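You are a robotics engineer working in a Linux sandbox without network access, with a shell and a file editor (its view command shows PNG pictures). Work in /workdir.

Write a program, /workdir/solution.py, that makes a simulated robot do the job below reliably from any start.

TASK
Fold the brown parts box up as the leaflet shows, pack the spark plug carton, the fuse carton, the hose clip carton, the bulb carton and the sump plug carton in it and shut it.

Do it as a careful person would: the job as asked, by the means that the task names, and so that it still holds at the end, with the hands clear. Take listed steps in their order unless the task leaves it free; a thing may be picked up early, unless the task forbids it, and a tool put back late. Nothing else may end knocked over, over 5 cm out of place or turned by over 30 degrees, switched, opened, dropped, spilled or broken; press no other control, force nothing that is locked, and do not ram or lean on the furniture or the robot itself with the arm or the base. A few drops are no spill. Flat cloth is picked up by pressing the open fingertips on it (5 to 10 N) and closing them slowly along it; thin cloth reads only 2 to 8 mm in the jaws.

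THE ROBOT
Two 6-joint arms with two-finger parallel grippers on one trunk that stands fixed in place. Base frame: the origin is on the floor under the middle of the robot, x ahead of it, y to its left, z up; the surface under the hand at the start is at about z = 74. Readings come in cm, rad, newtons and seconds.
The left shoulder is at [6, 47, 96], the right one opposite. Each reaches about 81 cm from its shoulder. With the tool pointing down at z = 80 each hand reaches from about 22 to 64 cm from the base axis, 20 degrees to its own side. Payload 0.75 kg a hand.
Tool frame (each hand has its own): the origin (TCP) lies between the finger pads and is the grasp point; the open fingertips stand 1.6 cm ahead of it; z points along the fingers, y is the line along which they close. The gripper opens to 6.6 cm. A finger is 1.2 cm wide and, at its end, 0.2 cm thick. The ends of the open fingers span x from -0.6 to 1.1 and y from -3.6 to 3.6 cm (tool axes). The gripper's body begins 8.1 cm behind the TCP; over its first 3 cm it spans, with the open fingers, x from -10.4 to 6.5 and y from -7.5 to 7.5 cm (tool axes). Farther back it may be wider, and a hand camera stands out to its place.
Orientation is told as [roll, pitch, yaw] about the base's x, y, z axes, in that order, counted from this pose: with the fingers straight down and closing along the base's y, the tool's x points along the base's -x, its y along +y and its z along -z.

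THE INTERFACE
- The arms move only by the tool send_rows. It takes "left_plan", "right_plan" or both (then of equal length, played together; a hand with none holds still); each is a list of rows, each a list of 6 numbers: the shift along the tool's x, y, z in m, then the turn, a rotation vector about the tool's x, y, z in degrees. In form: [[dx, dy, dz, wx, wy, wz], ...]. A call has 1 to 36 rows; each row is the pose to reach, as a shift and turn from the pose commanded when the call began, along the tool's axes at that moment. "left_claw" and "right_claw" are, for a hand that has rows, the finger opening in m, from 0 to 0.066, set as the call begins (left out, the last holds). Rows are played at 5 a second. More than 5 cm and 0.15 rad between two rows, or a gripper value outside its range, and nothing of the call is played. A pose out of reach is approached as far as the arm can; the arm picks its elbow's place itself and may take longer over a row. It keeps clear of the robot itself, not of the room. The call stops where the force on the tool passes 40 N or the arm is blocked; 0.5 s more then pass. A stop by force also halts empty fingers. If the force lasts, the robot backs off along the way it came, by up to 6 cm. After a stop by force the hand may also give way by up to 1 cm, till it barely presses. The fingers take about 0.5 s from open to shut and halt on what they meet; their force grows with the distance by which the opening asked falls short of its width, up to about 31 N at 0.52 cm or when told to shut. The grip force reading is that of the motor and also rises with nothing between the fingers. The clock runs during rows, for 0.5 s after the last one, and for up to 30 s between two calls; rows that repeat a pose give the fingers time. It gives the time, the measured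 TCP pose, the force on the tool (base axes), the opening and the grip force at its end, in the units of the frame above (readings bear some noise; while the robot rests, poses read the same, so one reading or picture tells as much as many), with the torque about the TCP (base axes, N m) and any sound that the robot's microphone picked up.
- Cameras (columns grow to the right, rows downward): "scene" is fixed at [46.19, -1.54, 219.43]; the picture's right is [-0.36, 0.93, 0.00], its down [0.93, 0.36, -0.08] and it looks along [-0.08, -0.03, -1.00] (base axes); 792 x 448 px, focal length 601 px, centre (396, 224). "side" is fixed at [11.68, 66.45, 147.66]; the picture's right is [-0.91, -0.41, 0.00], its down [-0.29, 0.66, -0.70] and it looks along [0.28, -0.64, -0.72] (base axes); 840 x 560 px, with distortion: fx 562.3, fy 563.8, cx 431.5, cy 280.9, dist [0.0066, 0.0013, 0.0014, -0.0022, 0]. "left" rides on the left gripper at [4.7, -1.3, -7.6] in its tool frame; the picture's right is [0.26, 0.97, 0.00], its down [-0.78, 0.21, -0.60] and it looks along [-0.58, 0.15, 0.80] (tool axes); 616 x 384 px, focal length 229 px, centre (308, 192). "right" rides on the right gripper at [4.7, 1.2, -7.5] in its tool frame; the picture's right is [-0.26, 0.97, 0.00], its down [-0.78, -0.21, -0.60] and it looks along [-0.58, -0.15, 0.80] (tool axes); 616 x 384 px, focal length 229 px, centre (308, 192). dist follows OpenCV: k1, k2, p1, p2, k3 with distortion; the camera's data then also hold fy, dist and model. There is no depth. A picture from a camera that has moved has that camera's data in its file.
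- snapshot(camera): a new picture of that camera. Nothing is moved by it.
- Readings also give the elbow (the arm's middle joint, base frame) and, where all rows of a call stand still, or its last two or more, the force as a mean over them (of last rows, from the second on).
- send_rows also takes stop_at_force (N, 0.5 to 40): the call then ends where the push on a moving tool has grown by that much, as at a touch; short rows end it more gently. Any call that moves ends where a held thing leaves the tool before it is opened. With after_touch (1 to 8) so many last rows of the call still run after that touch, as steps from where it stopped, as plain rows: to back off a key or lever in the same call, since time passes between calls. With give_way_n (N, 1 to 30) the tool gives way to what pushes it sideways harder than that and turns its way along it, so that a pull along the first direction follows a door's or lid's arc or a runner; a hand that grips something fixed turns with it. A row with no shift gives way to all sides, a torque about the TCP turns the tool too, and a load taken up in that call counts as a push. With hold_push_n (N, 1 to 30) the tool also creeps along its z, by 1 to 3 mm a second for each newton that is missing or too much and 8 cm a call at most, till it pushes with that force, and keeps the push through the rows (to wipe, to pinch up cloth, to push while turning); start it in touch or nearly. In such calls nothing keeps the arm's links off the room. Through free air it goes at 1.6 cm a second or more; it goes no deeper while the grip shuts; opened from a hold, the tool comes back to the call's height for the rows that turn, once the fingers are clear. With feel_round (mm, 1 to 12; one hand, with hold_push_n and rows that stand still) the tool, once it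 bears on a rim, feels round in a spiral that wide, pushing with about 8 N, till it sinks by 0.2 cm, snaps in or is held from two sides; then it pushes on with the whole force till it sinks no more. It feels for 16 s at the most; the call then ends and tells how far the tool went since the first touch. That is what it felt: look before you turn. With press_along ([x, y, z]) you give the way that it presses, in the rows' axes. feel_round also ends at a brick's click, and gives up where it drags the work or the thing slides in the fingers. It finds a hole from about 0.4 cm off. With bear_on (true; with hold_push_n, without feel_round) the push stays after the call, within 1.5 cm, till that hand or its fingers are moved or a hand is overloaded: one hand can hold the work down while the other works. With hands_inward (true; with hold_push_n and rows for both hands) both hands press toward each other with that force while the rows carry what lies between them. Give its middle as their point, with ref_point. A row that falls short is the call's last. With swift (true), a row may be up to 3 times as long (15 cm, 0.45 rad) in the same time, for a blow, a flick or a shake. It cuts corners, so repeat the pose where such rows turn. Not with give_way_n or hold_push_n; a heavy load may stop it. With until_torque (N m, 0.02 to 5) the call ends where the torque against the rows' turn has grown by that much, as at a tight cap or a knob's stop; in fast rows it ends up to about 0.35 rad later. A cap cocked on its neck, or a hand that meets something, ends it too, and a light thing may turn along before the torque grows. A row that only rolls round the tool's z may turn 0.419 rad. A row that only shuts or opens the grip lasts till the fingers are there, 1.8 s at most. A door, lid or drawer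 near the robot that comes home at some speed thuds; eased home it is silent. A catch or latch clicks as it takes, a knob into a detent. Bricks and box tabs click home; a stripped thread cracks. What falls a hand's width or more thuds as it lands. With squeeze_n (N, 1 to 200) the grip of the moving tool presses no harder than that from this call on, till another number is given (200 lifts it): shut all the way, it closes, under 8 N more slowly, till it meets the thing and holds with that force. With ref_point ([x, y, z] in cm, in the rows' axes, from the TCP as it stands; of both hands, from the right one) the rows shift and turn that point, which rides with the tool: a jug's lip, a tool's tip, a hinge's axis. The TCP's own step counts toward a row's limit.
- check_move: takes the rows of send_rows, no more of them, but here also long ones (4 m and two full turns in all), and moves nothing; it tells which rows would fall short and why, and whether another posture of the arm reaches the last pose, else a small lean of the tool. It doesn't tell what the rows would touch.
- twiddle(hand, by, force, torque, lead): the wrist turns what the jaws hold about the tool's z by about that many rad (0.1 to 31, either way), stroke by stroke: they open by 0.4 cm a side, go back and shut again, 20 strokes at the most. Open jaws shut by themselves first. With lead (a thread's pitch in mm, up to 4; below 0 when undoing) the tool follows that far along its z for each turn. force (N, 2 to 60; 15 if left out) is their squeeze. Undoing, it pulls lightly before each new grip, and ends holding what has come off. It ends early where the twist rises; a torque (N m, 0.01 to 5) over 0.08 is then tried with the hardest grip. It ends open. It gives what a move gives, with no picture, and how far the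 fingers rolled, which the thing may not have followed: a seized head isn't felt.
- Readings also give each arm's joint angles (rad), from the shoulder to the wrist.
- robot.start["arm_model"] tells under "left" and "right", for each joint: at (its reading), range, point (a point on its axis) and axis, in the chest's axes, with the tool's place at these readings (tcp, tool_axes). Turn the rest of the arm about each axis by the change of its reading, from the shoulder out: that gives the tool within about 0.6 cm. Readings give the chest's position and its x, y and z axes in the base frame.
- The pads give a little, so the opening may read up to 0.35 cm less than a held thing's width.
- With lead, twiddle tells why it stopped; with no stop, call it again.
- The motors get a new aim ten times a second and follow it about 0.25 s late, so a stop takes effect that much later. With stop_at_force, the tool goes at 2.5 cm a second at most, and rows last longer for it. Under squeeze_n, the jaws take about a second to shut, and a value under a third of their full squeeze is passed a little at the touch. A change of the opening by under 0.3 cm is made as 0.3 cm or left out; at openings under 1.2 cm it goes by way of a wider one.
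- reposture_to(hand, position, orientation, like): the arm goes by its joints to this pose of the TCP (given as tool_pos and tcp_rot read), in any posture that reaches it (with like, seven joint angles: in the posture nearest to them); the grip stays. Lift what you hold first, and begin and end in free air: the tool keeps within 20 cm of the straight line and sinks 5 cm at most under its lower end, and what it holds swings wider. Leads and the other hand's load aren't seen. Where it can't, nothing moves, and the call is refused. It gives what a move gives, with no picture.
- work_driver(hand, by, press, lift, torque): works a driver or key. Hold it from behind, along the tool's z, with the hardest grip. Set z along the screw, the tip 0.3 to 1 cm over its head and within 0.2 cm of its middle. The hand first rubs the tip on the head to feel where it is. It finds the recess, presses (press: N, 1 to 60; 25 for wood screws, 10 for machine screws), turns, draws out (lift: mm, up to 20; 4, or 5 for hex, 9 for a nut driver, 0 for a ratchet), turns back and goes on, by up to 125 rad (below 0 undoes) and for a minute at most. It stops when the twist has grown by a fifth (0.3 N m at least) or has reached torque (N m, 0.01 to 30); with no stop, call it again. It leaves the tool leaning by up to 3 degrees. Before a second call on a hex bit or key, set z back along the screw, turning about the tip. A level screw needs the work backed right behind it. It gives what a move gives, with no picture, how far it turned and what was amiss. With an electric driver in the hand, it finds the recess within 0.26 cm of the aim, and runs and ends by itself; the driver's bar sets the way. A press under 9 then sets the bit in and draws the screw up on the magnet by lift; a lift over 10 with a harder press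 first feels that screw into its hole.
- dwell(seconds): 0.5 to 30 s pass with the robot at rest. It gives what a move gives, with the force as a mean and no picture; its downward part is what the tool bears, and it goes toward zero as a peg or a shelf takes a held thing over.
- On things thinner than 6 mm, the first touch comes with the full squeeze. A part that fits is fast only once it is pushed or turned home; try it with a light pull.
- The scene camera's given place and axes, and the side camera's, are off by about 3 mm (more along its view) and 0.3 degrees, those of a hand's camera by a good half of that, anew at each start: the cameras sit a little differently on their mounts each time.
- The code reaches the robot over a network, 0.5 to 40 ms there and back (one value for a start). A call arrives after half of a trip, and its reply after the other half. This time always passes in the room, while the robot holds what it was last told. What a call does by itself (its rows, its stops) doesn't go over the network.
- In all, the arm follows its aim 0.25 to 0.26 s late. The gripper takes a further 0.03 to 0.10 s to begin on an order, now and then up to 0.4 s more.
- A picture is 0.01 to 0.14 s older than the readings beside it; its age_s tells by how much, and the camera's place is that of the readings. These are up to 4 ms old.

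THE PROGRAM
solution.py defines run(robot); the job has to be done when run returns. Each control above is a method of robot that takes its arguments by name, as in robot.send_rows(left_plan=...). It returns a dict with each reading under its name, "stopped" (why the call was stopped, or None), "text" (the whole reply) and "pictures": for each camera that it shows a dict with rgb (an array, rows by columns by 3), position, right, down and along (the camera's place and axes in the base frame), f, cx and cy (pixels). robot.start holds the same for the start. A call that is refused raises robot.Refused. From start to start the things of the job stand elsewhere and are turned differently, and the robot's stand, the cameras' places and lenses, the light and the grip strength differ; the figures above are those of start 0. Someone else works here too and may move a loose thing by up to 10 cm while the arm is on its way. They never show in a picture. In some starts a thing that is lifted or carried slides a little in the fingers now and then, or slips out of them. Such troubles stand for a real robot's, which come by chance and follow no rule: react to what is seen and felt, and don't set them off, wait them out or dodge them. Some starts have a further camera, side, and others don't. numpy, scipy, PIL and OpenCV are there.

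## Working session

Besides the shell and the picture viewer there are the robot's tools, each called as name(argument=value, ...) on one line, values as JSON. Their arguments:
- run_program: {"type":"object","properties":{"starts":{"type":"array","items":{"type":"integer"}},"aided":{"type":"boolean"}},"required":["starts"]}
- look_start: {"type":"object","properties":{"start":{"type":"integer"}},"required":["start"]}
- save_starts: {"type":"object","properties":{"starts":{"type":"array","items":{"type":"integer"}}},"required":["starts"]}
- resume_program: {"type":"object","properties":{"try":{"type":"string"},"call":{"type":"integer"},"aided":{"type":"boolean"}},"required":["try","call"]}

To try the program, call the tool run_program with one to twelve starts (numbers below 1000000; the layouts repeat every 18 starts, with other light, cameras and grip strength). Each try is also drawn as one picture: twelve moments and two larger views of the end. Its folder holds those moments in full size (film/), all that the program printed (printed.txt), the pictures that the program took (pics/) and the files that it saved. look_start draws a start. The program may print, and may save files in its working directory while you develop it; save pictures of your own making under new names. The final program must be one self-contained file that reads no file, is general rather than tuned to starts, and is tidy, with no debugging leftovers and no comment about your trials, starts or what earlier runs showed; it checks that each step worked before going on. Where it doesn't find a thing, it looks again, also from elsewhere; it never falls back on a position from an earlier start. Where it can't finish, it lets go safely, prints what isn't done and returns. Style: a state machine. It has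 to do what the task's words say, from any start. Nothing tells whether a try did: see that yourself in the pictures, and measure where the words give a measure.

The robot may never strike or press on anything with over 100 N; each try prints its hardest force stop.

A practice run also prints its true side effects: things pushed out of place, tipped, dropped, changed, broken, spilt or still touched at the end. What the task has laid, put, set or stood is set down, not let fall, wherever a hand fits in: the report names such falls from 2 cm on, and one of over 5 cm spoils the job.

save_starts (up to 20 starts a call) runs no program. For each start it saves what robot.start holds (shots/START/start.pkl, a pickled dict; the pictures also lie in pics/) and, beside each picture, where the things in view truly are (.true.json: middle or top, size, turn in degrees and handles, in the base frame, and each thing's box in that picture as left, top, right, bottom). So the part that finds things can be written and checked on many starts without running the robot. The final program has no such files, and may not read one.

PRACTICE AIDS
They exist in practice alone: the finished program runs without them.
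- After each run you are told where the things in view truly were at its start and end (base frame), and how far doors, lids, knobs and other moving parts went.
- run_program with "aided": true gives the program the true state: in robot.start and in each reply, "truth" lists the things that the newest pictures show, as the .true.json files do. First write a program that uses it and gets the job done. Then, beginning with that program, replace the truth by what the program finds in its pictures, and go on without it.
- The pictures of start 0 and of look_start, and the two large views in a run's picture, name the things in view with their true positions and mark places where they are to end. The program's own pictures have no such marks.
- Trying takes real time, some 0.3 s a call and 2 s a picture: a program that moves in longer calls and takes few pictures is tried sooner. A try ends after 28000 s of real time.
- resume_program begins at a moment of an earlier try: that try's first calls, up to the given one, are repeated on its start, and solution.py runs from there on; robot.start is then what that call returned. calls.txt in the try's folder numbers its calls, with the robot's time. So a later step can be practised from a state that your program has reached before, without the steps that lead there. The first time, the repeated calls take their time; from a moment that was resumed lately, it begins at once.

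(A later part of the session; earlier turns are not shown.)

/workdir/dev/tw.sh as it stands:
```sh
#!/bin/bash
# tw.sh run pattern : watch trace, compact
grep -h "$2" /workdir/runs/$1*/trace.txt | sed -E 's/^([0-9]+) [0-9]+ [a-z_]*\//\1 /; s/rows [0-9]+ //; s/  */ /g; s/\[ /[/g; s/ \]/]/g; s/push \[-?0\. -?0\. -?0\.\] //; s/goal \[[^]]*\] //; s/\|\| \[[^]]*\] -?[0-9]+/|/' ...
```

run_program(starts=[3,6,7,8,10,11,12,13,14,15,16,17], aided=true)

```text
start 3: the program ran to its end; ended at 993 s after 732 calls; force stops 0; side effects: none; picture: runs/067_start3/film.png
truly, at the start (base frame, cm): brown parts box middle [38.7, 0.5, 74.1], turned 162.0 degrees; spark plug carton middle [49.2, 24.2, 75.1], turned -124.0 degrees; brown parts box inside top [38.7, 0.4, 74.3], turned 162.0 degrees; fuse carton middle [40.1, 28.9, 75.0], turned -97.0 degrees; hose clip carton middle [33.0, 26.3, 75.2], turned -98.0 degrees; bulb carton middle [30.3, -42.7, 75.1], turned -70.0 degrees; sump plug carton middle [49.6, -41.0, 75.1], turned -22.0 degrees; brown parts box lid middle [32.6, -18.1, 74.1], turned to -0.0 degrees (shut 90.0, open 0.0); brown parts box left lid wing middle [43.6, -22.1, 74.1], turned to 0.0 degrees (shut 90.0, open 0.0); brown parts box back wall middle [35.6, -9.0, 74.1], turned to -0.0 degrees (shut 90.0, open 0.0); brown parts box left back ear middle [47.7, -13.0, 74.1], turned to 0.0 degrees (shut 90.0, open 0.0); brown parts box lid flap middle [29.7, -26.7, 74.1], turned to 0.0 degrees (shut 90.0, open 0.0); brown parts box inner wall middle [43.8, 15.7, 74.1], turned to -0.0 degrees (shut 90.0, open 0.0); brown parts box wall top middle [42.9, 12.9, 74.1], turned to -0.0 degrees (shut 90.0, open 0.0); brown parts box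 right front ear middle [29.7, 14.1, 74.1], turned to -0.0 degrees (shut 90.0, open 0.0); brown parts box front wall middle [41.9, 10.1, 74.1], turned to -0.0 degrees (shut 90.0, open 0.0)
truly, at the end (base frame, cm): brown parts box middle [40.6, 4.7, 74.2], turned 179.0 degrees; spark plug carton middle [49.7, 34.0, 75.1], turned -124.0 degrees; brown parts box inside top [40.6, 4.6, 74.3], turned 179.0 degrees; fuse carton middle [39.7, 44.2, 75.0], turned -95.0 degrees; hose clip carton middle [29.8, 42.7, 75.2], turned -100.0 degrees; bulb carton middle [30.3, -42.7, 75.1], turned -70.0 degrees; sump plug carton middle [49.6, -41.0, 75.1], turned -22.0 degrees; amber lens middle [37.8, 71.2, 75.9], turned -90.0 degrees; clear lens middle [37.8, 80.9, 75.9], turned -90.0 degrees; red lens middle [37.8, 90.6, 75.9], turned -90.0 degrees; chrome bezel middle [48.8, 79.6, 76.0], turned -90.0 degrees; bezel rest middle [48.8, 79.6, 74.8], turned -90.0 degrees
truly, parts that move: brown parts box lid turns from 90 (shut) to 0 (open) degrees: -0 at the start, -0.1 to 1.3 on the way, 0 at the end; brown parts box left lid wing turns from 90 (shut) to 0 (open) degrees: 0 at the start, 0 to 160.6 on the way, 95.5 at the end; brown parts box back wall turns from 90 (shut) to 0 (open) degrees: -0 at the start, -1.1 to 0.2 on the way, -0 at the end; brown parts box left back ear turns from 90 (shut) to 0 (open) degrees: 0 at the start, -70.2 to 159.3 on the way, 94.7 at the end; brown parts box lid flap turns from 90 (shut) to 0 (open) degrees: 0 at the start, 0 to 131.2 on the way, 77.4 at the end; brown parts box inner wall turns from 90 (shut) to 0 (open) degrees: -0 at the start, -1.6 to 134.3 on the way, 86.7 at the end; brown parts box wall top turns from 90 (shut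) to 0 (open) degrees: -0 at the start, -0.2 to 95 on the way, 92.5 at the end; brown parts box right front ear turns from 90 (shut) to 0 (open) degrees: -0 at the start, -55.3 to 151.3 on the way, 89.6 at the end

start 6: the program ran to its end; ended at 1049 s after 714 calls; force stops 0; side effects: none; picture: runs/067_start6/film.png
truly, at the start (base frame, cm): brown parts box middle [39.1, -0.9, 74.1], turned 173.0 degrees; spark plug carton middle [25.5, 30.7, 75.1], turned 137.0 degrees; brown parts box inside top [39.1, -1.1, 74.3], turned 173.0 degrees; fuse carton middle [38.6, 34.5, 75.0], turned -114.0 degrees; hose clip carton middle [53.6, 25.1, 75.2], turned -91.0 degrees; bulb carton middle [57.8, -42.9, 75.1], turned 179.0 degrees; sump plug carton middle [23.9, -59.7, 75.1], turned 19.0 degrees; brown parts box front wall middle [40.4, 9.1, 74.1], turned to -0.0 degrees (shut 90.0, open 0.0); brown parts box right front ear middle [27.7, 10.6, 74.1], turned to -0.0 degrees (shut 90.0, open 0.0); brown parts box wall top middle [40.7, 12.0, 74.1], turned to -0.0 degrees (shut 90.0, open 0.0); brown parts box lid middle [36.6, -20.4, 74.1], turned to -0.0 degrees (shut 90.0, open 0.0); brown parts box inner wall middle [41.1, 15.0, 74.1], turned to -0.0 degrees (shut 90.0, open 0.0); brown parts box left lid wing middle [48.2, -22.2, 74.1], turned to 0.0 degrees (shut 90.0, open 0.0); brown parts box right side middle [26.4, 0.7, 74.1], turned to 0.0 degrees (shut 90.0, open 0.0); brown parts box lid flap middle [35.5, -29.4, 74.1], turned to 0.0 degrees (shut 90.0, open 0.0); brown parts box back wall middle [37.8, -10.9, 74.1], turned to -0.0 degrees (shut 90.0, open 0.0)
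truly, at the end (base frame, cm): brown parts box middle [36.3, 2.3, 74.1], turned -179.0 degrees; spark plug carton middle [40.0, 5.2, 75.4], turned -179.0 degrees; brown parts box inside top [36.3, 2.2, 74.3], turned -179.0 degrees; fuse carton middle [31.5, 4.8, 75.3], turned 1.0 degrees; hose clip carton middle [41.6, 0.5, 75.5], turned -89.0 degrees; bulb carton middle [36.4, -0.1, 75.4], turned -89.0 degrees; sump plug carton middle [31.3, -0.3, 75.4], turned -89.0 degrees; amber lens middle [37.8, 66.2, 75.9], turned -90.0 degrees; clear lens middle [37.8, 75.9, 75.9], turned -90.0 degrees; chrome bezel middle [48.8, 74.6, 76.0], turned -90.0 degrees; bezel rest middle [48.8, 74.6, 74.8], turned -90.0 degrees
truly, parts that move: brown parts box front wall turns from 90 (shut) to 0 (open) degrees: -0 at the start, -0 to 90.6 on the way, 89.5 at the end; brown parts box right front ear turns from 90 (shut) to 0 (open) degrees: -0 at the start, -59.8 to 151.1 on the way, 89.6 at the end; brown parts box wall top turns from 90 (shut) to 0 (open) degrees: -0 at the start, -0.1 to 94.9 on the way, 92.2 at the end; brown parts box lid turns from 90 (shut) to 0 (open) degrees: -0 at the start, -0.1 to 93.6 on the way, 92.8 at the end; brown parts box inner wall turns from 90 (shut) to 0 (open) degrees: -0 at the start, -0 to 138.3 on the way, 87 at the end; brown parts box left lid wing turns from 90 (shut) to 0 (open) degrees: 0 at the start, 0 to 161.6 on the way, 95.6 at the end; brown parts box right side turns from 90 (shut) to 0 (open) degrees: 0 at the start, 0 to 156.2 on the way, 90.1 at the end; brown parts box lid flap turns from 90 (shut) to 0 (open) degrees: 0 at the start, 0 to 130.1 on the way, 86.9 at the end

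start 7: the program ran to its end; ended at 1150 s after 798 calls; force stops 0; side effects: none; picture: runs/067_start7/film.png
truly, at the start (base frame, cm): brown parts box middle [44.1, -9.6, 74.1], turned 27.0 degrees; spark plug carton middle [49.1, 45.0, 75.1], turned 159.0 degrees; brown parts box inside top [44.0, -9.5, 74.3], turned 27.0 degrees; fuse carton middle [33.7, 30.1, 75.0], turned -106.0 degrees; hose clip carton middle [59.2, 26.5, 75.2], turned -25.0 degrees; bulb carton middle [26.6, -30.2, 75.1], turned -145.0 degrees; sump plug carton middle [45.2, -35.9, 75.1], turned 61.0 degrees; brown parts box left front ear middle [37.2, -24.4, 74.1], turned to -0.0 degrees (shut 90.0, open 0.0); brown parts box left side middle [32.7, -15.5, 74.1], turned to 0.0 degrees (shut 90.0, open 0.0); brown parts box front wall middle [48.6, -18.6, 74.1], turned to -0.0 degrees (shut 90.0, open 0.0); brown parts box wall top middle [50.0, -21.3, 74.1], turned to -0.0 degrees (shut 90.0, open 0.0); brown parts box inner wall middle [51.3, -23.9, 74.1], turned to -0.0 degrees (shut 90.0, open 0.0); brown parts box left back ear middle [28.1, -6.5, 74.1], turned to 0.0 degrees (shut 90.0, open 0.0); brown parts box lid flap middle [31.0, 16.0, 74.1], turned to 0.0 degrees (shut 90.0, open 0.0); brown parts box left lid wing middle [24.6, 2.8, 74.1], turned to 0.0 degrees (shut 90.0, open 0.0); brown parts box lid middle [35.2, 7.9, 74.1], turned to 0.0 degrees (shut 90.0, open 0.0)
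truly, at the end (base frame, cm): brown parts box middle [35.5, -2.9, 74.1], turned -2.0 degrees; spark plug carton middle [38.9, -5.6, 75.4], turned -3.0 degrees; brown parts box inside top [35.5, -2.7, 74.3], turned -2.0 degrees; fuse carton middle [30.6, -5.3, 75.3], turned -1.0 degrees; hose clip carton middle [40.8, -0.1, 75.5], turned -92.0 degrees; bulb carton middle [35.7, -0.8, 75.4], turned 87.0 degrees; sump plug carton middle [30.7, 0.0, 75.4], turned 88.0 degrees
truly, parts that move: brown parts box left front ear turns from 90 (shut) to 0 (open) degrees: -0 at the start, -51.4 to 151 on the way, 89.6 at the end; brown parts box left side turns from 90 (shut) to 0 (open) degrees: 0 at the start, 0 to 152.8 on the way, 90.5 at the end; brown parts box front wall turns from 90 (shut) to 0 (open) degrees: -0 at the start, -0 to 90.5 on the way, 89.5 at the end; brown parts box wall top turns from 90 (shut) to 0 (open) degrees: -0 at the start, -0.2 to 98.5 on the way, 93.4 at the end; brown parts box inner wall turns from 90 (shut) to 0 (open) degrees: -0 at the start, -1.6 to 109.6 on the way, 85.8 at the end; brown parts box left back ear turns from 90 (shut) to 0 (open) degrees: 0 at the start, -51.6 to 167.5 on the way, 99.3 at the end; brown parts box lid flap turns from 90 (shut) to 0 (open) degrees: 0 at the start, 0 to 129.2 on the way, 87.3 at the end; brown parts box left lid wing turns from 90 (shut) to 0 (open) degrees: 0 at the start, 0 to 156 on the way, 92.6 at the end

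start 8: the program ran to its end; ended at 787 s after 547 calls; force stops 0; side effects: none; picture: runs/067_start8/film.png
truly, at the start (base frame, cm): brown parts box middle [38.9, 14.3, 74.1], turned 171.0 degrees; spark plug carton middle [32.0, 49.0, 75.1], turned 36.0 degrees; brown parts box inside top [38.9, 14.2, 74.3], turned 171.0 degrees; fuse carton middle [56.1, 45.9, 75.0], turned 164.0 degrees; hose clip carton middle [43.1, 39.2, 75.2], turned -160.0 degrees; bulb carton middle [38.5, -49.3, 75.1], turned 134.0 degrees; sump plug carton middle [50.5, -32.3, 75.1], turned -40.0 degrees; brown parts box inner wall middle [41.5, 30.1, 74.1], turned to -0.0 degrees (shut 90.0, open 0.0); brown parts box right front ear middle [27.9, 26.3, 74.1], turned to -0.0 degrees (shut 90.0, open 0.0); brown parts box wall top middle [41.0, 27.2, 74.1], turned to -0.0 degrees (shut 90.0, open 0.0); brown parts box front wall middle [40.5, 24.3, 74.1], turned to -0.0 degrees (shut 90.0, open 0.0); brown parts box right lid wing middle [24.1, -3.5, 74.1], turned to 0.0 degrees (shut 90.0, open 0.0); brown parts box lid middle [35.7, -5.1, 74.1], turned to 0.0 degrees (shut 90.0, open 0.0); brown parts box right back ear middle [24.6, 6.5, 74.1], turned to 0.0 degrees (shut 90.0, open 0.0); brown parts box back wall middle [37.3, 4.4, 74.1], turned to -0.0 degrees (shut 90.0, open 0.0); brown parts box right side middle [26.2, 16.4, 74.1], turned to 0.0 degrees (shut 90.0, open 0.0)
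truly, at the end (base frame, cm): brown parts box middle [37.6, 2.1, 74.2], turned 179.0 degrees; spark plug carton middle [32.0, 49.0, 75.1], turned 36.0 degrees; brown parts box inside top [37.6, 1.9, 74.3], turned 179.0 degrees; fuse carton middle [56.1, 45.9, 75.0], turned 164.0 degrees; hose clip carton middle [43.7, 41.9, 75.2], turned -160.0 degrees; bulb carton middle [38.5, -49.3, 75.1], turned 134.0 degrees; sump plug carton middle [49.4, -41.6, 75.1], turned -40.0 degrees; amber lens middle [32.8, 81.2, 75.9], turned -90.0 degrees; clear lens middle [32.8, 90.9, 75.9], turned -90.0 degrees; chrome bezel middle [43.8, 89.6, 76.0], turned -90.0 degrees; bezel rest middle [43.8, 89.6, 74.8], turned -90.0 degrees
truly, parts that move: brown parts box inner wall turns from 90 (shut) to 0 (open) degrees: -0 at the start, -0.3 to 135.4 on the way, 86.7 at the end; brown parts box right front ear turns from 90 (shut) to 0 (open) degrees: -0 at the start, -51.8 to 150.9 on the way, 89.6 at the end; brown parts box wall top turns from 90 (shut) to 0 (open) degrees: -0 at the start, -0.4 to 95 on the way, 92.6 at the end; brown parts box front wall turns from 90 (shut) to 0 (open) degrees: -0 at the start, -0 to 90.6 on the way, 89.5 at the end; brown parts box right lid wing turns from 90 (shut) to 0 (open) degrees: 0 at the start, 0 to 170.2 on the way, 101.4 at the end; brown parts box lid turns from 90 (shut) to 0 (open) degrees: 0 at the start, -0.2 to 1.1 on the way, 0 at the end; brown parts box right back ear turns from 90 (shut) to 0 (open) degrees: 0 at the start, -51.9 to 169 on the way, 100.1 at the end; brown parts box back wall turns from 90 (shut) to 0 (open) degrees: -0 at the start, -1.1 to 0.2 on the way, -0 at the end

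start 10: the program ran to its end; ended at 1015 s after 701 calls; force stops 0; side effects: none; picture: runs/067_start10/film.png
truly, at the start (base frame, cm): brown parts box middle [42.6, 4.8, 74.1], turned -174.0 degrees; spark plug carton middle [31.6, 30.9, 75.1], turned 39.0 degrees; brown parts box inside top [42.6, 4.7, 74.3], turned -174.0 degrees; fuse carton middle [64.3, 34.3, 75.0], turned 89.0 degrees; hose clip carton middle [35.3, 41.6, 75.2], turned 37.0 degrees; bulb carton middle [25.8, -39.1, 75.1], turned -57.0 degrees; sump plug carton middle [53.7, -40.7, 75.1], turned 44.0 degrees; brown parts box lid middle [44.7, -14.7, 74.1], turned to -0.0 degrees (shut 90.0, open 0.0); brown parts box right lid wing middle [33.1, -16.2, 74.1], turned to 0.0 degrees (shut 90.0, open 0.0); brown parts box back wall middle [43.7, -5.2, 74.1], turned to -0.0 degrees (shut 90.0, open 0.0); brown parts box lid flap middle [45.7, -23.7, 74.1], turned to 0.0 degrees (shut 90.0, open 0.0); brown parts box right back ear middle [30.9, -6.5, 74.1], turned to 0.0 degrees (shut 90.0, open 0.0); brown parts box left lid wing middle [56.4, -13.8, 74.1], turned to 0.0 degrees (shut 90.0, open 0.0); brown parts box left back ear middle [56.4, -3.7, 74.1], turned to 0.0 degrees (shut 90.0, open 0.0); brown parts box right side middle [29.9, 3.5, 74.1], turned to 0.0 degrees (shut 90.0, open 0.0); brown parts box inner wall middle [40.9, 20.8, 74.1], turned to -0.0 degrees (shut 90.0, open 0.0)
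truly, at the end (base frame, cm): brown parts box middle [36.9, 4.5, 74.1], turned -177.0 degrees; spark plug carton middle [40.9, 7.5, 75.4], turned 2.0 degrees; brown parts box inside top [36.9, 4.3, 74.3], turned -177.0 degrees; fuse carton middle [32.2, 7.0, 75.7], turned -177.0 degrees; hose clip carton middle [41.9, 2.1, 75.5], turned -87.0 degrees; bulb carton middle [37.0, 1.3, 75.4], turned -87.0 degrees; sump plug carton middle [31.8, 1.3, 75.4], turned 93.0 degrees; amber lens middle [37.8, 76.2, 75.9], turned -90.0 degrees; clear lens middle [37.8, 85.9, 75.9], turned -90.0 degrees; chrome bezel middle [48.8, 84.6, 76.0], turned -90.0 degrees; red lens middle [37.8, 95.6, 75.9], turned -90.0 degrees; bezel rest middle [48.8, 84.6, 74.8], turned -90.0 degrees
truly, parts that move: brown parts box lid turns from 90 (shut) to 0 (open) degrees: -0 at the start, -0.2 to 94.8 on the way, 94.8 at the end; brown parts box right lid wing turns from 90 (shut) to 0 (open) degrees: 0 at the start, 0 to 156 on the way, 92.1 at the end; brown parts box back wall turns from 90 (shut) to 0 (open) degrees: -0 at the start, -3.2 to 90.5 on the way, 87.8 at the end; brown parts box lid flap turns from 90 (shut) to 0 (open) degrees: 0 at the start, 0 to 123.8 on the way, 84.9 at the end; brown parts box right back ear turns from 90 (shut) to 0 (open) degrees: 0 at the start, -61.5 to 164.1 on the way, 97.2 at the end; brown parts box left lid wing turns from 90 (shut) to 0 (open) degrees: 0 at the start, 0 to 158.8 on the way, 94 at the end; brown parts box left back ear turns from 90 (shut) to 0 (open) degrees: 0 at the start, -68.6 to 154.6 on the way, 91.4 at the end; brown parts box right side turns from 90 (shut) to 0 (open) degrees: 0 at the start, 0 to 155.7 on the way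, 89.6 at the end

start 11: the program ran to its end; ended at 1105 s after 764 calls; force stops 0; side effects: none; picture: runs/067_start11/film.png
truly, at the start (base frame, cm): brown parts box middle [45.1, 1.1, 74.1], turned 159.0 degrees; spark plug carton middle [42.7, 37.9, 75.1], turned -79.0 degrees; brown parts box inside top [45.1, 0.9, 74.3], turned 159.0 degrees; fuse carton middle [59.9, 24.8, 75.0], turned -13.0 degrees; hose clip carton middle [41.3, 27.8, 75.2], turned 66.0 degrees; bulb carton middle [30.1, -39.8, 75.1], turned -54.0 degrees; sump plug carton middle [51.5, -33.4, 75.1], turned -175.0 degrees; brown parts box right lid wing middle [27.1, -13.4, 74.1], turned to 0.0 degrees (shut 90.0, open 0.0); brown parts box lid middle [38.2, -17.3, 74.1], turned to 0.0 degrees (shut 90.0, open 0.0); brown parts box right back ear middle [29.6, -3.8, 74.1], turned to 0.0 degrees (shut 90.0, open 0.0); brown parts box back wall middle [41.6, -8.3, 74.1], turned to -0.0 degrees (shut 90.0, open 0.0); brown parts box lid flap middle [35.0, -25.8, 74.1], turned to 0.0 degrees (shut 90.0, open 0.0); brown parts box right side middle [33.2, 5.6, 74.1], turned to 0.0 degrees (shut 90.0, open 0.0); brown parts box left lid wing middle [49.0, -21.7, 74.1], turned to 0.0 degrees (shut 90.0, open 0.0); brown parts box right front ear middle [36.7, 15.0, 74.1], turned to -0.0 degrees (shut 90.0, open 0.0); brown parts box left back ear middle [53.6, -12.8, 74.1], turned to 0.0 degrees (shut 90.0, open 0.0)
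truly, at the end (base frame, cm): brown parts box middle [36.0, 2.5, 74.1], turned -177.0 degrees; spark plug carton middle [39.3, 5.4, 75.4], turned 3.0 degrees; brown parts box inside top [36.0, 2.3, 74.3], turned -177.0 degrees; fuse carton middle [31.0, 4.8, 75.3], turned 2.0 degrees; hose clip carton middle [40.9, 0.1, 75.5], turned 93.0 degrees; bulb carton middle [36.4, -0.3, 75.4], turned 93.0 degrees; amber lens middle [32.8, 71.2, 75.9], turned -90.0 degrees; clear lens middle [32.8, 80.9, 75.9], turned -90.0 degrees; chrome bezel middle [43.8, 79.6, 76.0], turned -90.0 degrees; bezel rest middle [43.8, 79.6, 74.8], turned -90.0 degrees
truly, parts that move: brown parts box right lid wing turns from 90 (shut) to 0 (open) degrees: 0 at the start, 0 to 154.1 on the way, 91.3 at the end; brown parts box lid turns from 90 (shut) to 0 (open) degrees: 0 at the start, -0.2 to 94.7 on the way, 94.2 at the end; brown parts box right back ear turns from 90 (shut) to 0 (open) degrees: 0 at the start, -61.9 to 164.7 on the way, 97.7 at the end; brown parts box back wall turns from 90 (shut) to 0 (open) degrees: -0 at the start, -1.9 to 90.6 on the way, 88 at the end; brown parts box lid flap turns from 90 (shut) to 0 (open) degrees: 0 at the start, 0 to 129.9 on the way, 85.6 at the end; brown parts box right side turns from 90 (shut) to 0 (open) degrees: 0 at the start, 0 to 155.8 on the way, 90.3 at the end; brown parts box left lid wing turns from 90 (shut) to 0 (open) degrees: 0 at the start, 0 to 166.2 on the way, 98.8 at the end; brown parts box right front ear turns from 90 (shut) to 0 (open) degrees: -0 at the start, -57.5 to 150.7 on the way, 89.6 at the end

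start 12: the program ran to its end; ended at 1116 s after 769 calls; force stops 0; side effects: none; picture: runs/067_start12/film.png
truly, at the start (base frame, cm): brown parts box middle [39.5, 0.4, 74.1], turned -160.0 degrees; spark plug carton middle [38.8, 42.1, 75.1], turned 33.0 degrees; brown parts box inside top [39.5, 0.2, 74.3], turned -160.0 degrees; fuse carton middle [44.3, 29.7, 75.0], turned -91.0 degrees; hose clip carton middle [59.1, 25.3, 75.2], turned -107.0 degrees; bulb carton middle [37.6, -34.4, 75.1], turned 115.0 degrees; sump plug carton middle [37.9, -42.5, 75.1], turned -158.0 degrees; brown parts box inner wall middle [33.9, 15.4, 74.1], turned to -0.0 degrees (shut 90.0, open 0.0); brown parts box wall top middle [34.9, 12.6, 74.1], turned to -0.0 degrees (shut 90.0, open 0.0); brown parts box front wall middle [35.9, 9.8, 74.1], turned to -0.0 degrees (shut 90.0, open 0.0); brown parts box left front ear middle [48.0, 14.2, 74.1], turned to -0.0 degrees (shut 90.0, open 0.0); brown parts box right back ear middle [30.9, -13.5, 74.1], turned to 0.0 degrees (shut 90.0, open 0.0); brown parts box right side middle [27.4, -4.1, 74.1], turned to 0.0 degrees (shut 90.0, open 0.0); brown parts box right lid wing middle [35.4, -22.4, 74.1], turned to 0.0 degrees (shut 90.0, open 0.0); brown parts box left side middle [51.5, 4.9, 74.1], turned to 0.0 degrees (shut 90.0, open 0.0); brown parts box back wall middle [43.0, -9.1, 74.1], turned to -0.0 degrees (shut 90.0, open 0.0)
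truly, at the end (base frame, cm): brown parts box middle [35.7, 2.2, 74.1], turned -178.0 degrees; spark plug carton middle [39.6, 5.4, 75.4], turned 2.0 degrees; brown parts box inside top [35.7, 2.0, 74.3], turned -178.0 degrees; fuse carton middle [31.0, 4.7, 75.3], turned 2.0 degrees; hose clip carton middle [40.9, 0.5, 75.5], turned -87.0 degrees; bulb carton middle [35.8, -0.1, 75.4], turned -88.0 degrees; sump plug carton middle [30.8, -0.4, 75.4], turned -87.0 degrees; amber lens middle [37.8, 76.2, 75.9], turned -90.0 degrees
truly, parts that move: brown parts box inner wall turns from 90 (shut) to 0 (open) degrees: -0 at the start, -1.5 to 135.4 on the way, 87.6 at the end; brown parts box wall top turns from 90 (shut) to 0 (open) degrees: -0 at the start, -0.1 to 95 on the way, 91.6 at the end; brown parts box front wall turns from 90 (shut) to 0 (open) degrees: -0 at the start, -0 to 90.6 on the way, 89.5 at the end; brown parts box left front ear turns from 90 (shut) to 0 (open) degrees: -0 at the start, -69.6 to 151.1 on the way, 89.6 at the end; brown parts box right back ear turns from 90 (shut) to 0 (open) degrees: 0 at the start, -57.3 to 168 on the way, 99.6 at the end; brown parts box right side turns from 90 (shut) to 0 (open) degrees: 0 at the start, 0 to 154.4 on the way, 89.9 at the end; brown parts box right lid wing turns from 90 (shut) to 0 (open) degrees: 0 at the start, 0 to 156.3 on the way, 92.8 at the end; brown parts box left side turns from 90 (shut) to 0 (open) degrees: 0 at the start, 0 to 158.3 on the way, 90.5 at the end

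start 13: the program ran to its end; ended at 681 s after 492 calls; force stops 0; side effects: none; picture: runs/067_start13/film.png
truly, at the start (base frame, cm): brown parts box middle [41.0, -6.7, 74.1], turned 158.0 degrees; spark plug carton middle [63.8, 8.3, 75.1], turned -98.0 degrees; brown parts box inside top [41.0, -6.9, 74.3], turned 158.0 degrees; fuse carton middle [45.0, 23.2, 75.0], turned 165.0 degrees; hose clip carton middle [21.8, 28.9, 75.2], turned -90.0 degrees; bulb carton middle [42.5, -44.6, 75.1], turned 72.0 degrees; sump plug carton middle [25.9, -45.2, 75.1], turned -138.0 degrees; brown parts box left lid wing middle [44.5, -29.6, 74.1], turned to 0.0 degrees (shut 90.0, open 0.0); brown parts box lid middle [33.7, -24.9, 74.1], turned to -0.0 degrees (shut 90.0, open 0.0); brown parts box lid flap middle [30.4, -33.4, 74.1], turned to 0.0 degrees (shut 90.0, open 0.0); brown parts box left back ear middle [49.2, -20.8, 74.1], turned to 0.0 degrees (shut 90.0, open 0.0); brown parts box back wall middle [37.3, -16.1, 74.1], turned to -0.0 degrees (shut 90.0, open 0.0); brown parts box right front ear middle [32.9, 7.3, 74.1], turned to -0.0 degrees (shut 90.0, open 0.0); brown parts box right side middle [29.1, -2.0, 74.1], turned to 0.0 degrees (shut 90.0, open 0.0); brown parts box right lid wing middle [22.8, -20.9, 74.1], turned to 0.0 degrees (shut 90.0, open 0.0); brown parts box left side middle [52.9, -11.5, 74.1], turned to 0.0 degrees (shut 90.0, open 0.0)
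truly, at the end (base frame, cm): brown parts box middle [43.5, 5.7, 74.2], turned -165.0 degrees; spark plug carton middle [60.2, 34.4, 75.1], turned -127.0 degrees; brown parts box inside top [43.5, 5.5, 74.3], turned -165.0 degrees; fuse carton middle [48.3, 38.1, 75.0], turned 164.0 degrees; hose clip carton middle [21.8, 28.9, 75.2], turned -90.0 degrees; bulb carton middle [42.5, -44.6, 75.1], turned 72.0 degrees; sump plug carton middle [25.9, -45.2, 75.1], turned -138.0 degrees; amber lens middle [37.8, 66.2, 75.9], turned -90.0 degrees; clear lens middle [37.8, 75.9, 75.9], turned -90.0 degrees; chrome bezel middle [48.8, 74.6, 76.0], turned -90.0 degrees; bezel rest middle [48.8, 74.6, 74.8], turned -90.0 degrees
truly, parts that move: brown parts box left lid wing turns from 90 (shut) to 0 (open) degrees: 0 at the start, 0 to 0.2 on the way, 0.2 at the end; brown parts box lid turns from 90 (shut) to 0 (open) degrees: -0 at the start, -0.1 to 0.6 on the way, 0.2 at the end; brown parts box lid flap turns from 90 (shut) to 0 (open) degrees: 0 at the start, 0 to 0.2 on the way, 0.1 at the end; brown parts box left back ear turns from 90 (shut) to 0 (open) degrees: 0 at the start, -30.9 to 0.2 on the way, -13.8 at the end; brown parts box back wall turns from 90 (shut) to 0 (open) degrees: -0 at the start, -0.8 to 0.1 on the way, 0 at the end; brown parts box right front ear turns from 90 (shut) to 0 (open) degrees: -0 at the start, -58.1 to 150.7 on the way, 89.6 at the end; brown parts box right side turns from 90 (shut) to 0 (open) degrees: 0 at the start, 0 to 155 on the way, 89.7 at the end; brown parts box right lid wing turns from 90 (shut) to 0 (open) degrees: 0 at the start, 0 to 0.5 on the way, 0.4 at the end

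start 14: the program ran to its end; ended at 1098 s after 745 calls; force stops 0; side effects: none; picture: runs/067_start14/film.png
truly, at the start (base frame, cm): brown parts box middle [35.1, -3.8, 74.1], turned 145.0 degrees; spark plug carton middle [29.3, 34.5, 75.1], turned -163.0 degrees; brown parts box inside top [35.0, -4.0, 74.3], turned 145.0 degrees; fuse carton middle [32.2, 22.2, 75.0], turned 117.0 degrees; hose clip carton middle [56.1, 22.1, 75.2], turned 164.0 degrees; bulb carton middle [35.2, -42.4, 75.1], turned 135.0 degrees; sump plug carton middle [56.4, -46.1, 75.1], turned 38.0 degrees; brown parts box right front ear middle [30.4, 11.7, 74.1], turned to -0.0 degrees (shut 90.0, open 0.0); brown parts box back wall middle [29.3, -12.1, 74.1], turned to -0.0 degrees (shut 90.0, open 0.0); brown parts box lid middle [23.8, -19.9, 74.1], turned to -0.0 degrees (shut 90.0, open 0.0); brown parts box left back ear middle [39.8, -19.4, 74.1], turned to 0.0 degrees (shut 90.0, open 0.0); brown parts box wall top middle [42.6, 6.9, 74.1], turned to -0.0 degrees (shut 90.0, open 0.0); brown parts box front wall middle [40.9, 4.4, 74.1], turned to -0.0 degrees (shut 90.0, open 0.0); brown parts box inner wall middle [44.3, 9.3, 74.1], turned to -0.0 degrees (shut 90.0, open 0.0); brown parts box left lid wing middle [33.2, -26.9, 74.1], turned to 0.0 degrees (shut 90.0, open 0.0); brown parts box right side middle [24.6, 3.5, 74.1], turned to 0.0 degrees (shut 90.0, open 0.0)
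truly, at the end (base frame, cm): brown parts box middle [35.7, 1.8, 74.1], turned -179.0 degrees; spark plug carton middle [39.5, 4.7, 75.4], turned -179.0 degrees; brown parts box inside top [35.8, 1.6, 74.3], turned -179.0 degrees; fuse carton middle [30.9, 4.3, 75.3], turned -179.0 degrees; hose clip carton middle [40.8, -0.1, 75.5], turned 92.0 degrees; bulb carton middle [36.0, -1.0, 75.4], turned -90.0 degrees; sump plug carton middle [31.0, -0.8, 75.4], turned 94.0 degrees; amber lens middle [37.8, 66.2, 75.9], turned -90.0 degrees; clear lens middle [37.8, 75.9, 75.9], turned -90.0 degrees; red lens middle [37.8, 85.6, 75.9], turned -90.0 degrees; chrome bezel middle [48.8, 74.6, 76.0], turned -90.0 degrees; bezel rest middle [48.8, 74.6, 74.8], turned -90.0 degrees
truly, parts that move: brown parts box right front ear turns from 90 (shut) to 0 (open) degrees: -0 at the start, -53.5 to 151.3 on the way, 89.6 at the end; brown parts box back wall turns from 90 (shut) to 0 (open) degrees: -0 at the start, -1.4 to 90.6 on the way, 87.7 at the end; brown parts box lid turns from 90 (shut) to 0 (open) degrees: -0 at the start, -0.2 to 94.4 on the way, 92.2 at the end; brown parts box left back ear turns from 90 (shut) to 0 (open) degrees: 0 at the start, -71.3 to 154.9 on the way, 92 at the end; brown parts box wall top turns from 90 (shut) to 0 (open) degrees: -0 at the start, -0.3 to 95 on the way, 91.7 at the end; brown parts box front wall turns from 90 (shut) to 0 (open) degrees: -0 at the start, -0 to 90.5 on the way, 89.5 at the end; brown parts box inner wall turns from 90 (shut) to 0 (open) degrees: -0 at the start, -0 to 140.3 on the way, 87.5 at the end; brown parts box left lid wing turns from 90 (shut) to 0 (open) degrees: 0 at the start, 0 to 161.9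 on the way, 96.1 at the end

start 15: the program ran to its end; ended at 1161 s after 805 calls; force stops 0; side effects: none; picture: runs/067_start15/film.png
truly, at the start (base frame, cm): brown parts box middle [44.2, 5.6, 74.1], turned 171.0 degrees; spark plug carton middle [38.7, 34.1, 75.1], turned -120.0 degrees; brown parts box inside top [44.2, 5.4, 74.3], turned 171.0 degrees; fuse carton middle [25.4, 27.9, 75.0], turned 162.0 degrees; hose clip carton middle [45.3, 48.1, 75.2], turned 133.0 degrees; bulb carton middle [25.6, -28.0, 75.1], turned 14.0 degrees; sump plug carton middle [58.5, -28.8, 75.1], turned 2.0 degrees; brown parts box right back ear middle [30.0, -2.3, 74.1], turned to 0.0 degrees (shut 90.0, open 0.0); brown parts box right lid wing middle [29.5, -12.2, 74.1], turned to 0.0 degrees (shut 90.0, open 0.0); brown parts box right side middle [31.6, 7.6, 74.1], turned to 0.0 degrees (shut 90.0, open 0.0); brown parts box back wall middle [42.6, -4.3, 74.1], turned to -0.0 degrees (shut 90.0, open 0.0); brown parts box lid middle [41.1, -13.8, 74.1], turned to 0.0 degrees (shut 90.0, open 0.0); brown parts box lid flap middle [39.7, -22.8, 74.1], turned to 0.0 degrees (shut 90.0, open 0.0); brown parts box right front ear middle [33.2, 17.5, 74.1], turned to -0.0 degrees (shut 90.0, open 0.0); brown parts box inner wall middle [46.8, 21.4, 74.1], turned to -0.0 degrees (shut 90.0, open 0.0); brown parts box wall top middle [46.3, 18.5, 74.1], turned to -0.0 degrees (shut 90.0, open 0.0)
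truly, at the end (base frame, cm): brown parts box middle [36.5, 4.1, 74.1], turned -177.0 degrees; spark plug carton middle [40.3, 7.0, 75.4], turned -178.0 degrees; fuse carton middle [31.7, 6.5, 75.3], turned 3.0 degrees; hose clip carton middle [41.6, 1.7, 75.5], turned 93.0 degrees; bulb carton middle [36.7, 1.6, 75.4], turned -87.0 degrees; sump plug carton middle [31.5, 1.1, 75.4], turned 93.0 degrees; amber lens middle [37.8, 76.2, 75.9], turned -90.0 degrees; clear lens middle [37.8, 85.9, 75.9], turned -90.0 degrees
truly, parts that move: brown parts box right back ear turns from 90 (shut) to 0 (open) degrees: 0 at the start, -55.8 to 163.6 on the way, 96.9 at the end; brown parts box right lid wing turns from 90 (shut) to 0 (open) degrees: 0 at the start, 0 to 155 on the way, 91.7 at the end; brown parts box right side turns from 90 (shut) to 0 (open) degrees: 0 at the start, 0 to 154 on the way, 89.8 at the end; brown parts box back wall turns from 90 (shut) to 0 (open) degrees: -0 at the start, -2 to 90.6 on the way, 87.8 at the end; brown parts box lid turns from 90 (shut) to 0 (open) degrees: 0 at the start, -0.2 to 94.8 on the way, 94.7 at the end; brown parts box lid flap turns from 90 (shut) to 0 (open) degrees: 0 at the start, 0 to 123.2 on the way, 85 at the end; brown parts box right front ear turns from 90 (shut) to 0 (open) degrees: -0 at the start, -55.7 to 150.6 on the way, 89.6 at the end; brown parts box inner wall turns from 90 (shut) to 0 (open) degrees: -0 at the start, -1.6 to 108.3 on the way, 85.7 at the end

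start 16: the program ran to its end; ended at 1217 s after 819 calls; force stops 1, the hardest at 42 N; side effects: none; picture: runs/067_start16/film.png
truly, at the start (base frame, cm): brown parts box middle [41.2, 6.2, 74.1], turned 162.0 degrees; spark plug carton middle [36.1, 35.3, 75.1], turned -131.0 degrees; brown parts box inside top [41.1, 6.1, 74.3], turned 162.0 degrees; fuse carton middle [25.1, 29.9, 75.0], turned -62.0 degrees; hose clip carton middle [49.1, 33.7, 75.2], turned -102.0 degrees; bulb carton middle [29.6, -40.0, 75.1], turned 147.0 degrees; sump plug carton middle [46.3, -32.6, 75.1], turned 28.0 degrees; brown parts box right front ear middle [32.1, 19.7, 74.1], turned to -0.0 degrees (shut 90.0, open 0.0); brown parts box inner wall middle [46.1, 21.5, 74.1], turned to -0.0 degrees (shut 90.0, open 0.0); brown parts box wall top middle [45.2, 18.7, 74.1], turned to -0.0 degrees (shut 90.0, open 0.0); brown parts box front wall middle [44.3, 15.8, 74.1], turned to -0.0 degrees (shut 90.0, open 0.0); brown parts box right side middle [29.0, 10.2, 74.1], turned to 0.0 degrees (shut 90.0, open 0.0); brown parts box right lid wing middle [23.9, -9.2, 74.1], turned to 0.0 degrees (shut 90.0, open 0.0); brown parts box right back ear middle [25.9, 0.6, 74.1], turned to 0.0 degrees (shut 90.0, open 0.0); brown parts box lid middle [35.2, -12.4, 74.1], turned to 0.0 degrees (shut 90.0, open 0.0); brown parts box back wall middle [38.1, -3.4, 74.1], turned to -0.0 degrees (shut 90.0, open 0.0)
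truly, at the end (base frame, cm): brown parts box middle [36.3, 1.7, 74.1], turned -178.0 degrees; spark plug carton middle [39.8, 4.6, 75.4], turned -178.0 degrees; brown parts box inside top [36.3, 1.5, 74.3], turned -178.0 degrees; fuse carton middle [31.2, 4.1, 75.3], turned 2.0 degrees; hose clip carton middle [41.0, 0.1, 75.5], turned -87.0 degrees; bulb carton middle [36.5, -1.0, 75.4], turned -89.0 degrees; sump plug carton middle [31.1, -1.1, 75.4], turned 93.0 degrees; amber lens middle [37.8, 76.2, 75.9], turned -90.0 degrees; clear lens middle [37.8, 85.9, 75.9], turned -90.0 degrees; red lens middle [37.8, 95.6, 75.9], turned -90.0 degrees; chrome bezel middle [48.8, 84.6, 76.0], turned -90.0 degrees
truly, parts that move: brown parts box right front ear turns from 90 (shut) to 0 (open) degrees: -0 at the start, -54.3 to 150.9 on the way, 89.6 at the end; brown parts box inner wall turns from 90 (shut) to 0 (open) degrees: -0 at the start, -0.1 to 139.9 on the way, 88.6 at the end; brown parts box wall top turns from 90 (shut) to 0 (open) degrees: -0 at the start, -0.4 to 93.4 on the way, 90.7 at the end; brown parts box front wall turns from 90 (shut) to 0 (open) degrees: -0 at the start, -0 to 90.6 on the way, 89.5 at the end; brown parts box right side turns from 90 (shut) to 0 (open) degrees: 0 at the start, 0 to 153.6 on the way, 90.2 at the end; brown parts box right lid wing turns from 90 (shut) to 0 (open) degrees: 0 at the start, 0 to 156.3 on the way, 92.6 at the end; brown parts box right back ear turns from 90 (shut) to 0 (open) degrees: 0 at the start, -54.4 to 165.9 on the way, 98.2 at the end; brown parts box lid turns from 90 (shut) to 0 (open) degrees: 0 at the start, -0.2 to 93.9 on the way, 92.9 at the end

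start 17: the program ran to its end; ended at 798 s after 565 calls; force stops 0; side effects: none; picture: runs/067_start17/film.png
truly, at the start (base frame, cm): brown parts box middle [40.2, -10.6, 74.1], turned -15.0 degrees; spark plug carton middle [26.4, 24.5, 75.1], turned -52.0 degrees; brown parts box inside top [40.2, -10.5, 74.3], turned -15.0 degrees; fuse carton middle [37.0, 37.9, 75.0], turned -91.0 degrees; hose clip carton middle [50.4, 33.4, 75.2], turned 43.0 degrees; bulb carton middle [24.9, -32.1, 75.1], turned 50.0 degrees; sump plug carton middle [47.7, -42.2, 75.1], turned 120.0 degrees; brown parts box left lid wing middle [34.2, 11.7, 74.1], turned to 0.0 degrees (shut 90.0, open 0.0); brown parts box front wall middle [37.5, -20.3, 74.1], turned to -0.0 degrees (shut 90.0, open 0.0); brown parts box wall top middle [36.7, -23.2, 74.1], turned to -0.0 degrees (shut 90.0, open 0.0); brown parts box inner wall middle [35.9, -26.0, 74.1], turned to -0.0 degrees (shut 90.0, open 0.0); brown parts box left back ear middle [30.5, 2.4, 74.1], turned to 0.0 degrees (shut 90.0, open 0.0); brown parts box left front ear middle [25.2, -16.8, 74.1], turned to -0.0 degrees (shut 90.0, open 0.0); brown parts box lid middle [45.4, 8.3, 74.1], turned to 0.0 degrees (shut 90.0, open 0.0); brown parts box right front ear middle [49.9, -23.7, 74.1], turned to -0.0 degrees (shut 90.0, open 0.0); brown parts box lid flap middle [47.9, 17.1, 74.1], turned to 0.0 degrees (shut 90.0, open 0.0)
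truly, at the end (base frame, cm): brown parts box middle [40.6, -4.4, 74.2], turned -1.0 degrees; spark plug carton middle [57.5, 41.9, 75.1], turned -53.0 degrees; brown parts box inside top [40.6, -4.3, 74.3], turned -1.0 degrees; fuse carton middle [37.0, 37.9, 75.0], turned -91.0 degrees; hose clip carton middle [50.4, 33.4, 75.2], turned 43.0 degrees; bulb carton middle [24.9, -32.1, 75.1], turned 50.0 degrees; sump plug carton middle [47.7, -42.2, 75.1], turned 120.0 degrees; amber lens middle [37.8, 66.2, 75.9], turned -90.0 degrees; clear lens middle [37.8, 75.9, 75.9], turned -90.0 degrees; red lens middle [37.8, 85.6, 75.9], turned -90.0 degrees; chrome bezel middle [48.8, 74.6, 76.0], turned -90.0 degrees; bezel rest middle [48.8, 74.6, 74.8], turned -90.0 degrees
truly, parts that move: brown parts box left lid wing turns from 90 (shut) to 0 (open) degrees: 0 at the start, 0 to 155.1 on the way, 92.1 at the end; brown parts box front wall turns from 90 (shut) to 0 (open) degrees: -0 at the start, -0 to 90.5 on the way, 89.5 at the end; brown parts box wall top turns from 90 (shut) to 0 (open) degrees: -0 at the start, -0.3 to 95 on the way, 92.7 at the end; brown parts box inner wall turns from 90 (shut) to 0 (open) degrees: -0 at the start, -0.7 to 134.5 on the way, 86.5 at the end; brown parts box left back ear turns from 90 (shut) to 0 (open) degrees: 0 at the start, -59.4 to 164.1 on the way, 97.5 at the end; brown parts box left front ear turns from 90 (shut) to 0 (open) degrees: -0 at the start, -58.2 to 150.9 on the way, 89.6 at the end; brown parts box lid turns from 90 (shut) to 0 (open) degrees: 0 at the start, -0.1 to 2.1 on the way, 0 at the end; brown parts box right front ear turns from 90 (shut) to 0 (open) degrees: -0 at the start, -71 to 149.9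 on the way, 89.6 at the end
```

```bash
cd /workdir/runs; for d in 067_*; do echo == $d; grep -h "Could not\|Not done\|heard\|force on\|blocked\|Error\|^end\|The box is" $d/out.txt | cut -c1-170; done
```

```text
== 067_start10
   !! call 307 heard: click, click
The box is folded, packed and shut.
end @701 t=1015 real 2003 cpu 41
== 067_start11
   !! call 368 heard: click, click
The box is folded, packed and shut.
end @764 t=1105 real 2103 cpu 42
== 067_start12
   !! call 365 heard: click, click
Could not pack the cartons: stopped in row 4 (left hand): the held thing left the tool; the commanded pose is now the measured one
The box is folded, packed and shut.
end @769 t=1116 real 2128 cpu 44
== 067_start13
Could not roll the front wall over the ears: the tabs do not hold
Could not roll the front wall over the ears: the left hand cannot press at [43.0, 9.0, 74.0]
Could not roll the front wall over the ears: the left hand cannot press at [43.0, 9.0, 74.0]
Not done: roll the front wall over the ears; turn the back ears in; fold the lid's wings and flap; raise the back wall; pack the cartons; shut the lid
end @492 t=681 real 1343 cpu 49
== 067_start14
   !! call 354 heard: click, click
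The box is folded, packed and shut.
end @745 t=1098 real 2087 cpu 42
== 067_start15
   !! call 366 heard: click, click
Could not pack the cartons: stopped in row 7 (right hand): the held thing left the tool; the commanded pose is now the measured one
The box is folded, packed and shut.
end @805 t=1161 real 2268 cpu 42
== 067_start16
Could not turn the front ears in: the fingers missed the far front ear
   !! call 261 stopped: stopped in row 8 (left hand): the force on the tool passed its limit at 42 N (the readings are from after the stop); the commanded pose is now the
Could not turn the front ears in: stopped in row 8 (left hand): the force on the tool passed its limit at 42 N (the readings are from after the stop); the commanded pose 
   !! call 428 heard: click, click
The box is folded, packed and shut.
end @819 t=1217 real 2244 cpu 60
== 067_start17
   !! call 332 heard: click, click
Could not raise the back wall: there is no room for the fuse carton
Could not raise the back wall: there is no room for the fuse carton
Could not raise the back wall: there is no room for the fuse carton
Not done: raise the back wall; pack the cartons; shut the lid
end @565 t=798 real 1722 cpu 42
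== 067_start3
   !! call 356 heard: click, click
Could not raise the back wall: cartons are still in the way
Could not raise the back wall: cartons are still in the way
Could not raise the back wall: cartons are still in the way
Not done: raise the back wall; pack the cartons; shut the lid
end @732 t=993 real 1962 cpu 80
== 067_start6
   !! call 334 heard: click, click
The box is folded, packed and shut.
end @714 t=1049 real 2116 cpu 42
== 067_start7
Could not roll the front wall over the ears: the front wall does not close up
   !! call 408 heard: click, click
The box is folded, packed and shut.
end @798 t=1150 real 2223 cpu 45
== 067_start8
   !! call 311 heard: click, click
Could not fold the lid's wings and flap: the right arm cannot reach [55.0, -14.0, 80.0]
   !! call 520 stopped: stopped in row 3 (left hand): the arm was blocked; the commanded pose is now the measured one | clock: 740.4 left_tool_pos: [41.25, -11.54, 76.36]
Could not fold the lid's wings and flap: stopped in row 3 (left hand): the arm was blocked; the commanded pose is now the measured one
Could not fold the lid's wings and flap: the left hand cannot press at [38.0, 5.0, 74.0]
Not done: fold the lid's wings and flap; raise the back wall; pack the cartons; shut the lid
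end @547 t=787 real 1653 cpu 41
```

```bash
cd /workdir/dev; ./tw.sh 067_start13 "clamp_front\|latch_front" 170 | head -40; echo; ./tw.sh 067_start7 "clamp_front\|latch_front" 170 | head -16
```

```text
360 clamp_front l off [0.07 0.63 0.13] F [1.17 0.75 4.5] push [0. 0. -2.] gap 2.65 | 90.4 10.4 136.5 90.0 89.9 foot -4.46 1.77
364 clamp_front l off [0.06 0.47 0.01] F [1.58 0.46 4.4] push [0. 0. -3.] gap 3.3 | 90.4 10.2 137.3 89.9 89.9 foot -4.51 1.74
368 clamp_front l off [0.03 0.27 0.28] F [3.33 -3.07 10.8] push [0. 0. -3.] gap 2.33 | 90.5 28.3 131.6 89.9 89.9 foot -5.31 1.18
372 clamp_front l off [-0.02 -0.05 0.3] F [5.9 -4.97 14.7] push [0. 0. -2.] gap 0.93 | 90.5 57.8 121.5 90.0 90.0 foot -6.78 0.64
376 clamp_front l off [0.02 0.2 0.28] F [0. -0.1 8.] push [0. 0. -6.] gap 0.82 | 90.5 58.7 120.7 90.0 90.0 foot -6.78 0.63
380 latch_front r off [-0.24 -0.09 -0.16] F [2.12 2.09 0.3] gap 0.0 | 90.5 59.0 120.4 90.0 90.0 foot -6.78 0.62
384 latch_front r off [-0.05 -0.01 -0.19] F [2.86 3.62 1.3] gap 0.0 | 90.5 59.3 120.2 90.0 90.0 foot -6.79 0.62
388 latch_front r off [0.24 -0.12 -0.07] F [3.47 5.94 0.7] push [0. -2. 0.] gap 0.0 | 90.5 59.6 119.9 90.0 90.0 foot -6.78 0.62
392 latch_front r off [0.31 -0.38 0.18] F [-0.18 6.9 2.8] push [-0. -5. -2.] gap 0.0 | 90.5 59.7 119.8 90.0 90.0 foot -6.78 0.62
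396 latch_front r off [0.38 -0.42 -0.09] F [-3.31 2.77 8.8] push [-0. -5. -11.] gap 0.0 | 90.5 59.8 119.7 90.0 90.0 foot -6.78 0.62
400 latch_front l off [-0.14 -0.07 0.27] F [0.02 -0.5 -0.9] gap 2.25 | 90.5 59.7 119.7 90.0 90.0 foot -6.77 0.62
404 latch_front l off [-0.14 -0.01 -0.26] F [-0.37 1.79 -0.7] gap 2.25 | 90.5 59.7 119.7 90.0 90.0 foot -6.77 0.62
408 latch_front l off [0.11 -0.12 -0.24] F [2.12 -0.42 1.8] gap 0.0 | 90.5 59.7 119.7 90.0 90.0 foot -6.77 0.62
412 latch_front l off [0.08 -0.01 0.13] F [6.09 -7.06 13.9] push [0. 0. -5.] gap 0.0 | 90.5 63.7 116.0 90.0 90.0 foot -6.78 0.58
416 latch_front r off [2.75 -2.01 0.34] F [-4.18 -2.97 -0.4] push [-0. -6. 0.] gap 0.0 | 90.0 60.3 114.5 89.6 89.6 foot -6.36 0.64
420 latch_front l off [-0.05 0.17 0.18] F [1.87 0.68 26.2] push [0. 0. -21.49] gap 0.0 | 89.6 70.0 105.1 89.6 89.6 foot -6.34 0.54
424 latch_front l off [-0.05 0.17 0.18] F [2.59 0.2 31.3] push [0. 0. -25.78] gap 0.0 | 89.6 70.1 105.0 89.6 89.6 foot -6.34 0.54
432 latch_front r off [0.04 -0.15 -0.] F [-4.04 -3.96 -1.3] gap 0.0 | 89.5 70.6 104.5 89.6 89.6 foot -6.34 0.53
436 latch_front r off [-0.03 -0.1 0.05] F [-2.32 -1.99 -1.1] gap 0.0 | 89.5 70.7 104.3 89.6 89.6 foot -6.33 0.53
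440 latch_front r off [-0.03 0.08 -0.05] F [-0.1 -0. -0.9] gap 0.0 | 89.5 70.7 104.1 89.6 89.6 foot -6.31 0.54
448 latch_front l off [-0.22 0.36 0.2] F [0.73 -0.77 1.8] gap 0.0 | 70.3 39.9 78.1 89.6 88.0 foot -3.86 5.03
452 latch_front l off [-0.11 0.09 -0.01] F [-2.14 0.92 -1.9] gap 0.0 | 52.2 39.9 77.7 89.6 87.6 foot -5.56 5.93

281 clamp_front r off [0.22 0.45 -0.04] F [1.01 -0.58 2.6] push [0. 0. -2.] gap 2.64 | 88.6 96.8 53.7 89.5 89.5 foot -4.22 0.95
285 clamp_front r off [0.16 0.21 -0.19] F [0.92 -1.18 3.7] push [0. 0. -3.] gap 3.36 | 88.6 96.9 53.8 89.5 89.5 foot -4.23 0.94
289 clamp_front r off [0.12 0.27 0.43] F [4.25 -2.61 17.4] push [0. 0. -3.] gap 2.48 | 90.5 97.2 60.4 90.0 90.0 foot -4.77 0.56
293 clamp_front r off [0.16 0.63 1.09] F [7.9 -4.74 25.3] push [0. 0. -2.] gap 2.4 | 90.5 95.4 62.9 90.0 90.0 foot -4.83 0.56
297 clamp_front r off [0.09 0.38 0.34] F [0.39 0.61 1.9] gap 3.0 | 88.7 96.1 56.3 89.5 89.5 foot -4.36 0.87
301 clamp_front r off [0.1 0.61 1.27] F [8.2 -4.93 27.2] push [0. 0. -2.] gap 2.3 | 90.5 94.5 64.2 90.1 90.1 foot -4.86 0.56
305 clamp_front r off [0.28 0.3 -0.11] F [-0.56 3.09 -1.9] gap 2.96 | 88.8 96.2 60.4 89.5 89.5 foot -4.70 0.69
309 clamp_front r off [0.22 0.55 0.86] F [7.58 -3.95 22.4] push [0. 0. -2.] gap 2.18 | 90.5 84.5 78.4 90.5 90.5 foot -5.22 0.55
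313 clamp_front r off [0.27 0.26 -0.25] F [0.05 2.4 -2.4] gap 2.84 | 88.7 88.4 71.6 89.5 89.5 foot -4.98 0.67
317 clamp_front r off [0.27 0.28 0.6] F [7.83 -6.44 21.5] push [0. 0. -2.] gap 1.62 | 90.5 71.2 100.4 90.4 90.4 foot -6.02 0.54
321 clamp_front r off [0.22 0.01 -0.16] F [1.11 -0.28 -5.7] gap 2.12 | 89.1 78.8 89.0 89.6 89.6 foot -5.67 0.56
359 clamp_front r off [0.28 0.19 -0.15] F [1.4 -0.28 3.1] push [0. 0. -2.] gap 2.68 | 88.1 77.2 80.6 89.6 89.6 foot -4.83 0.90
363 clamp_front r off [0.16 -0.03 -0.27] F [-0.09 -0.6 1.2] push [0. 0. -3.] gap 3.28 | 88.1 77.3 79.6 89.6 89.6 foot -4.75 0.93
367 clamp_front r off [0.23 -0.03 -0.33] F [-0.52 1.49 4.1] push [0. 0. -3.] gap 2.22 | 88.8 79.4 87.8 89.6 89.6 foot -5.61 0.57
371 clamp_front r off [0.16 -0.08 0.36] F [5.45 -4.13 15.7] push [0. 0. -2.] gap 0.92 | 90.4 70.5 109.6 90.0 90.0 foot -6.79 0.50
375 clamp_front r off [0.15 0.11 0.3] F [1.81 -0.48 8.9] push [0. 0. -6.] gap 0.84 | 90.0 70.8 109.3 89.6 89.6 foot -6.79 0.50
```

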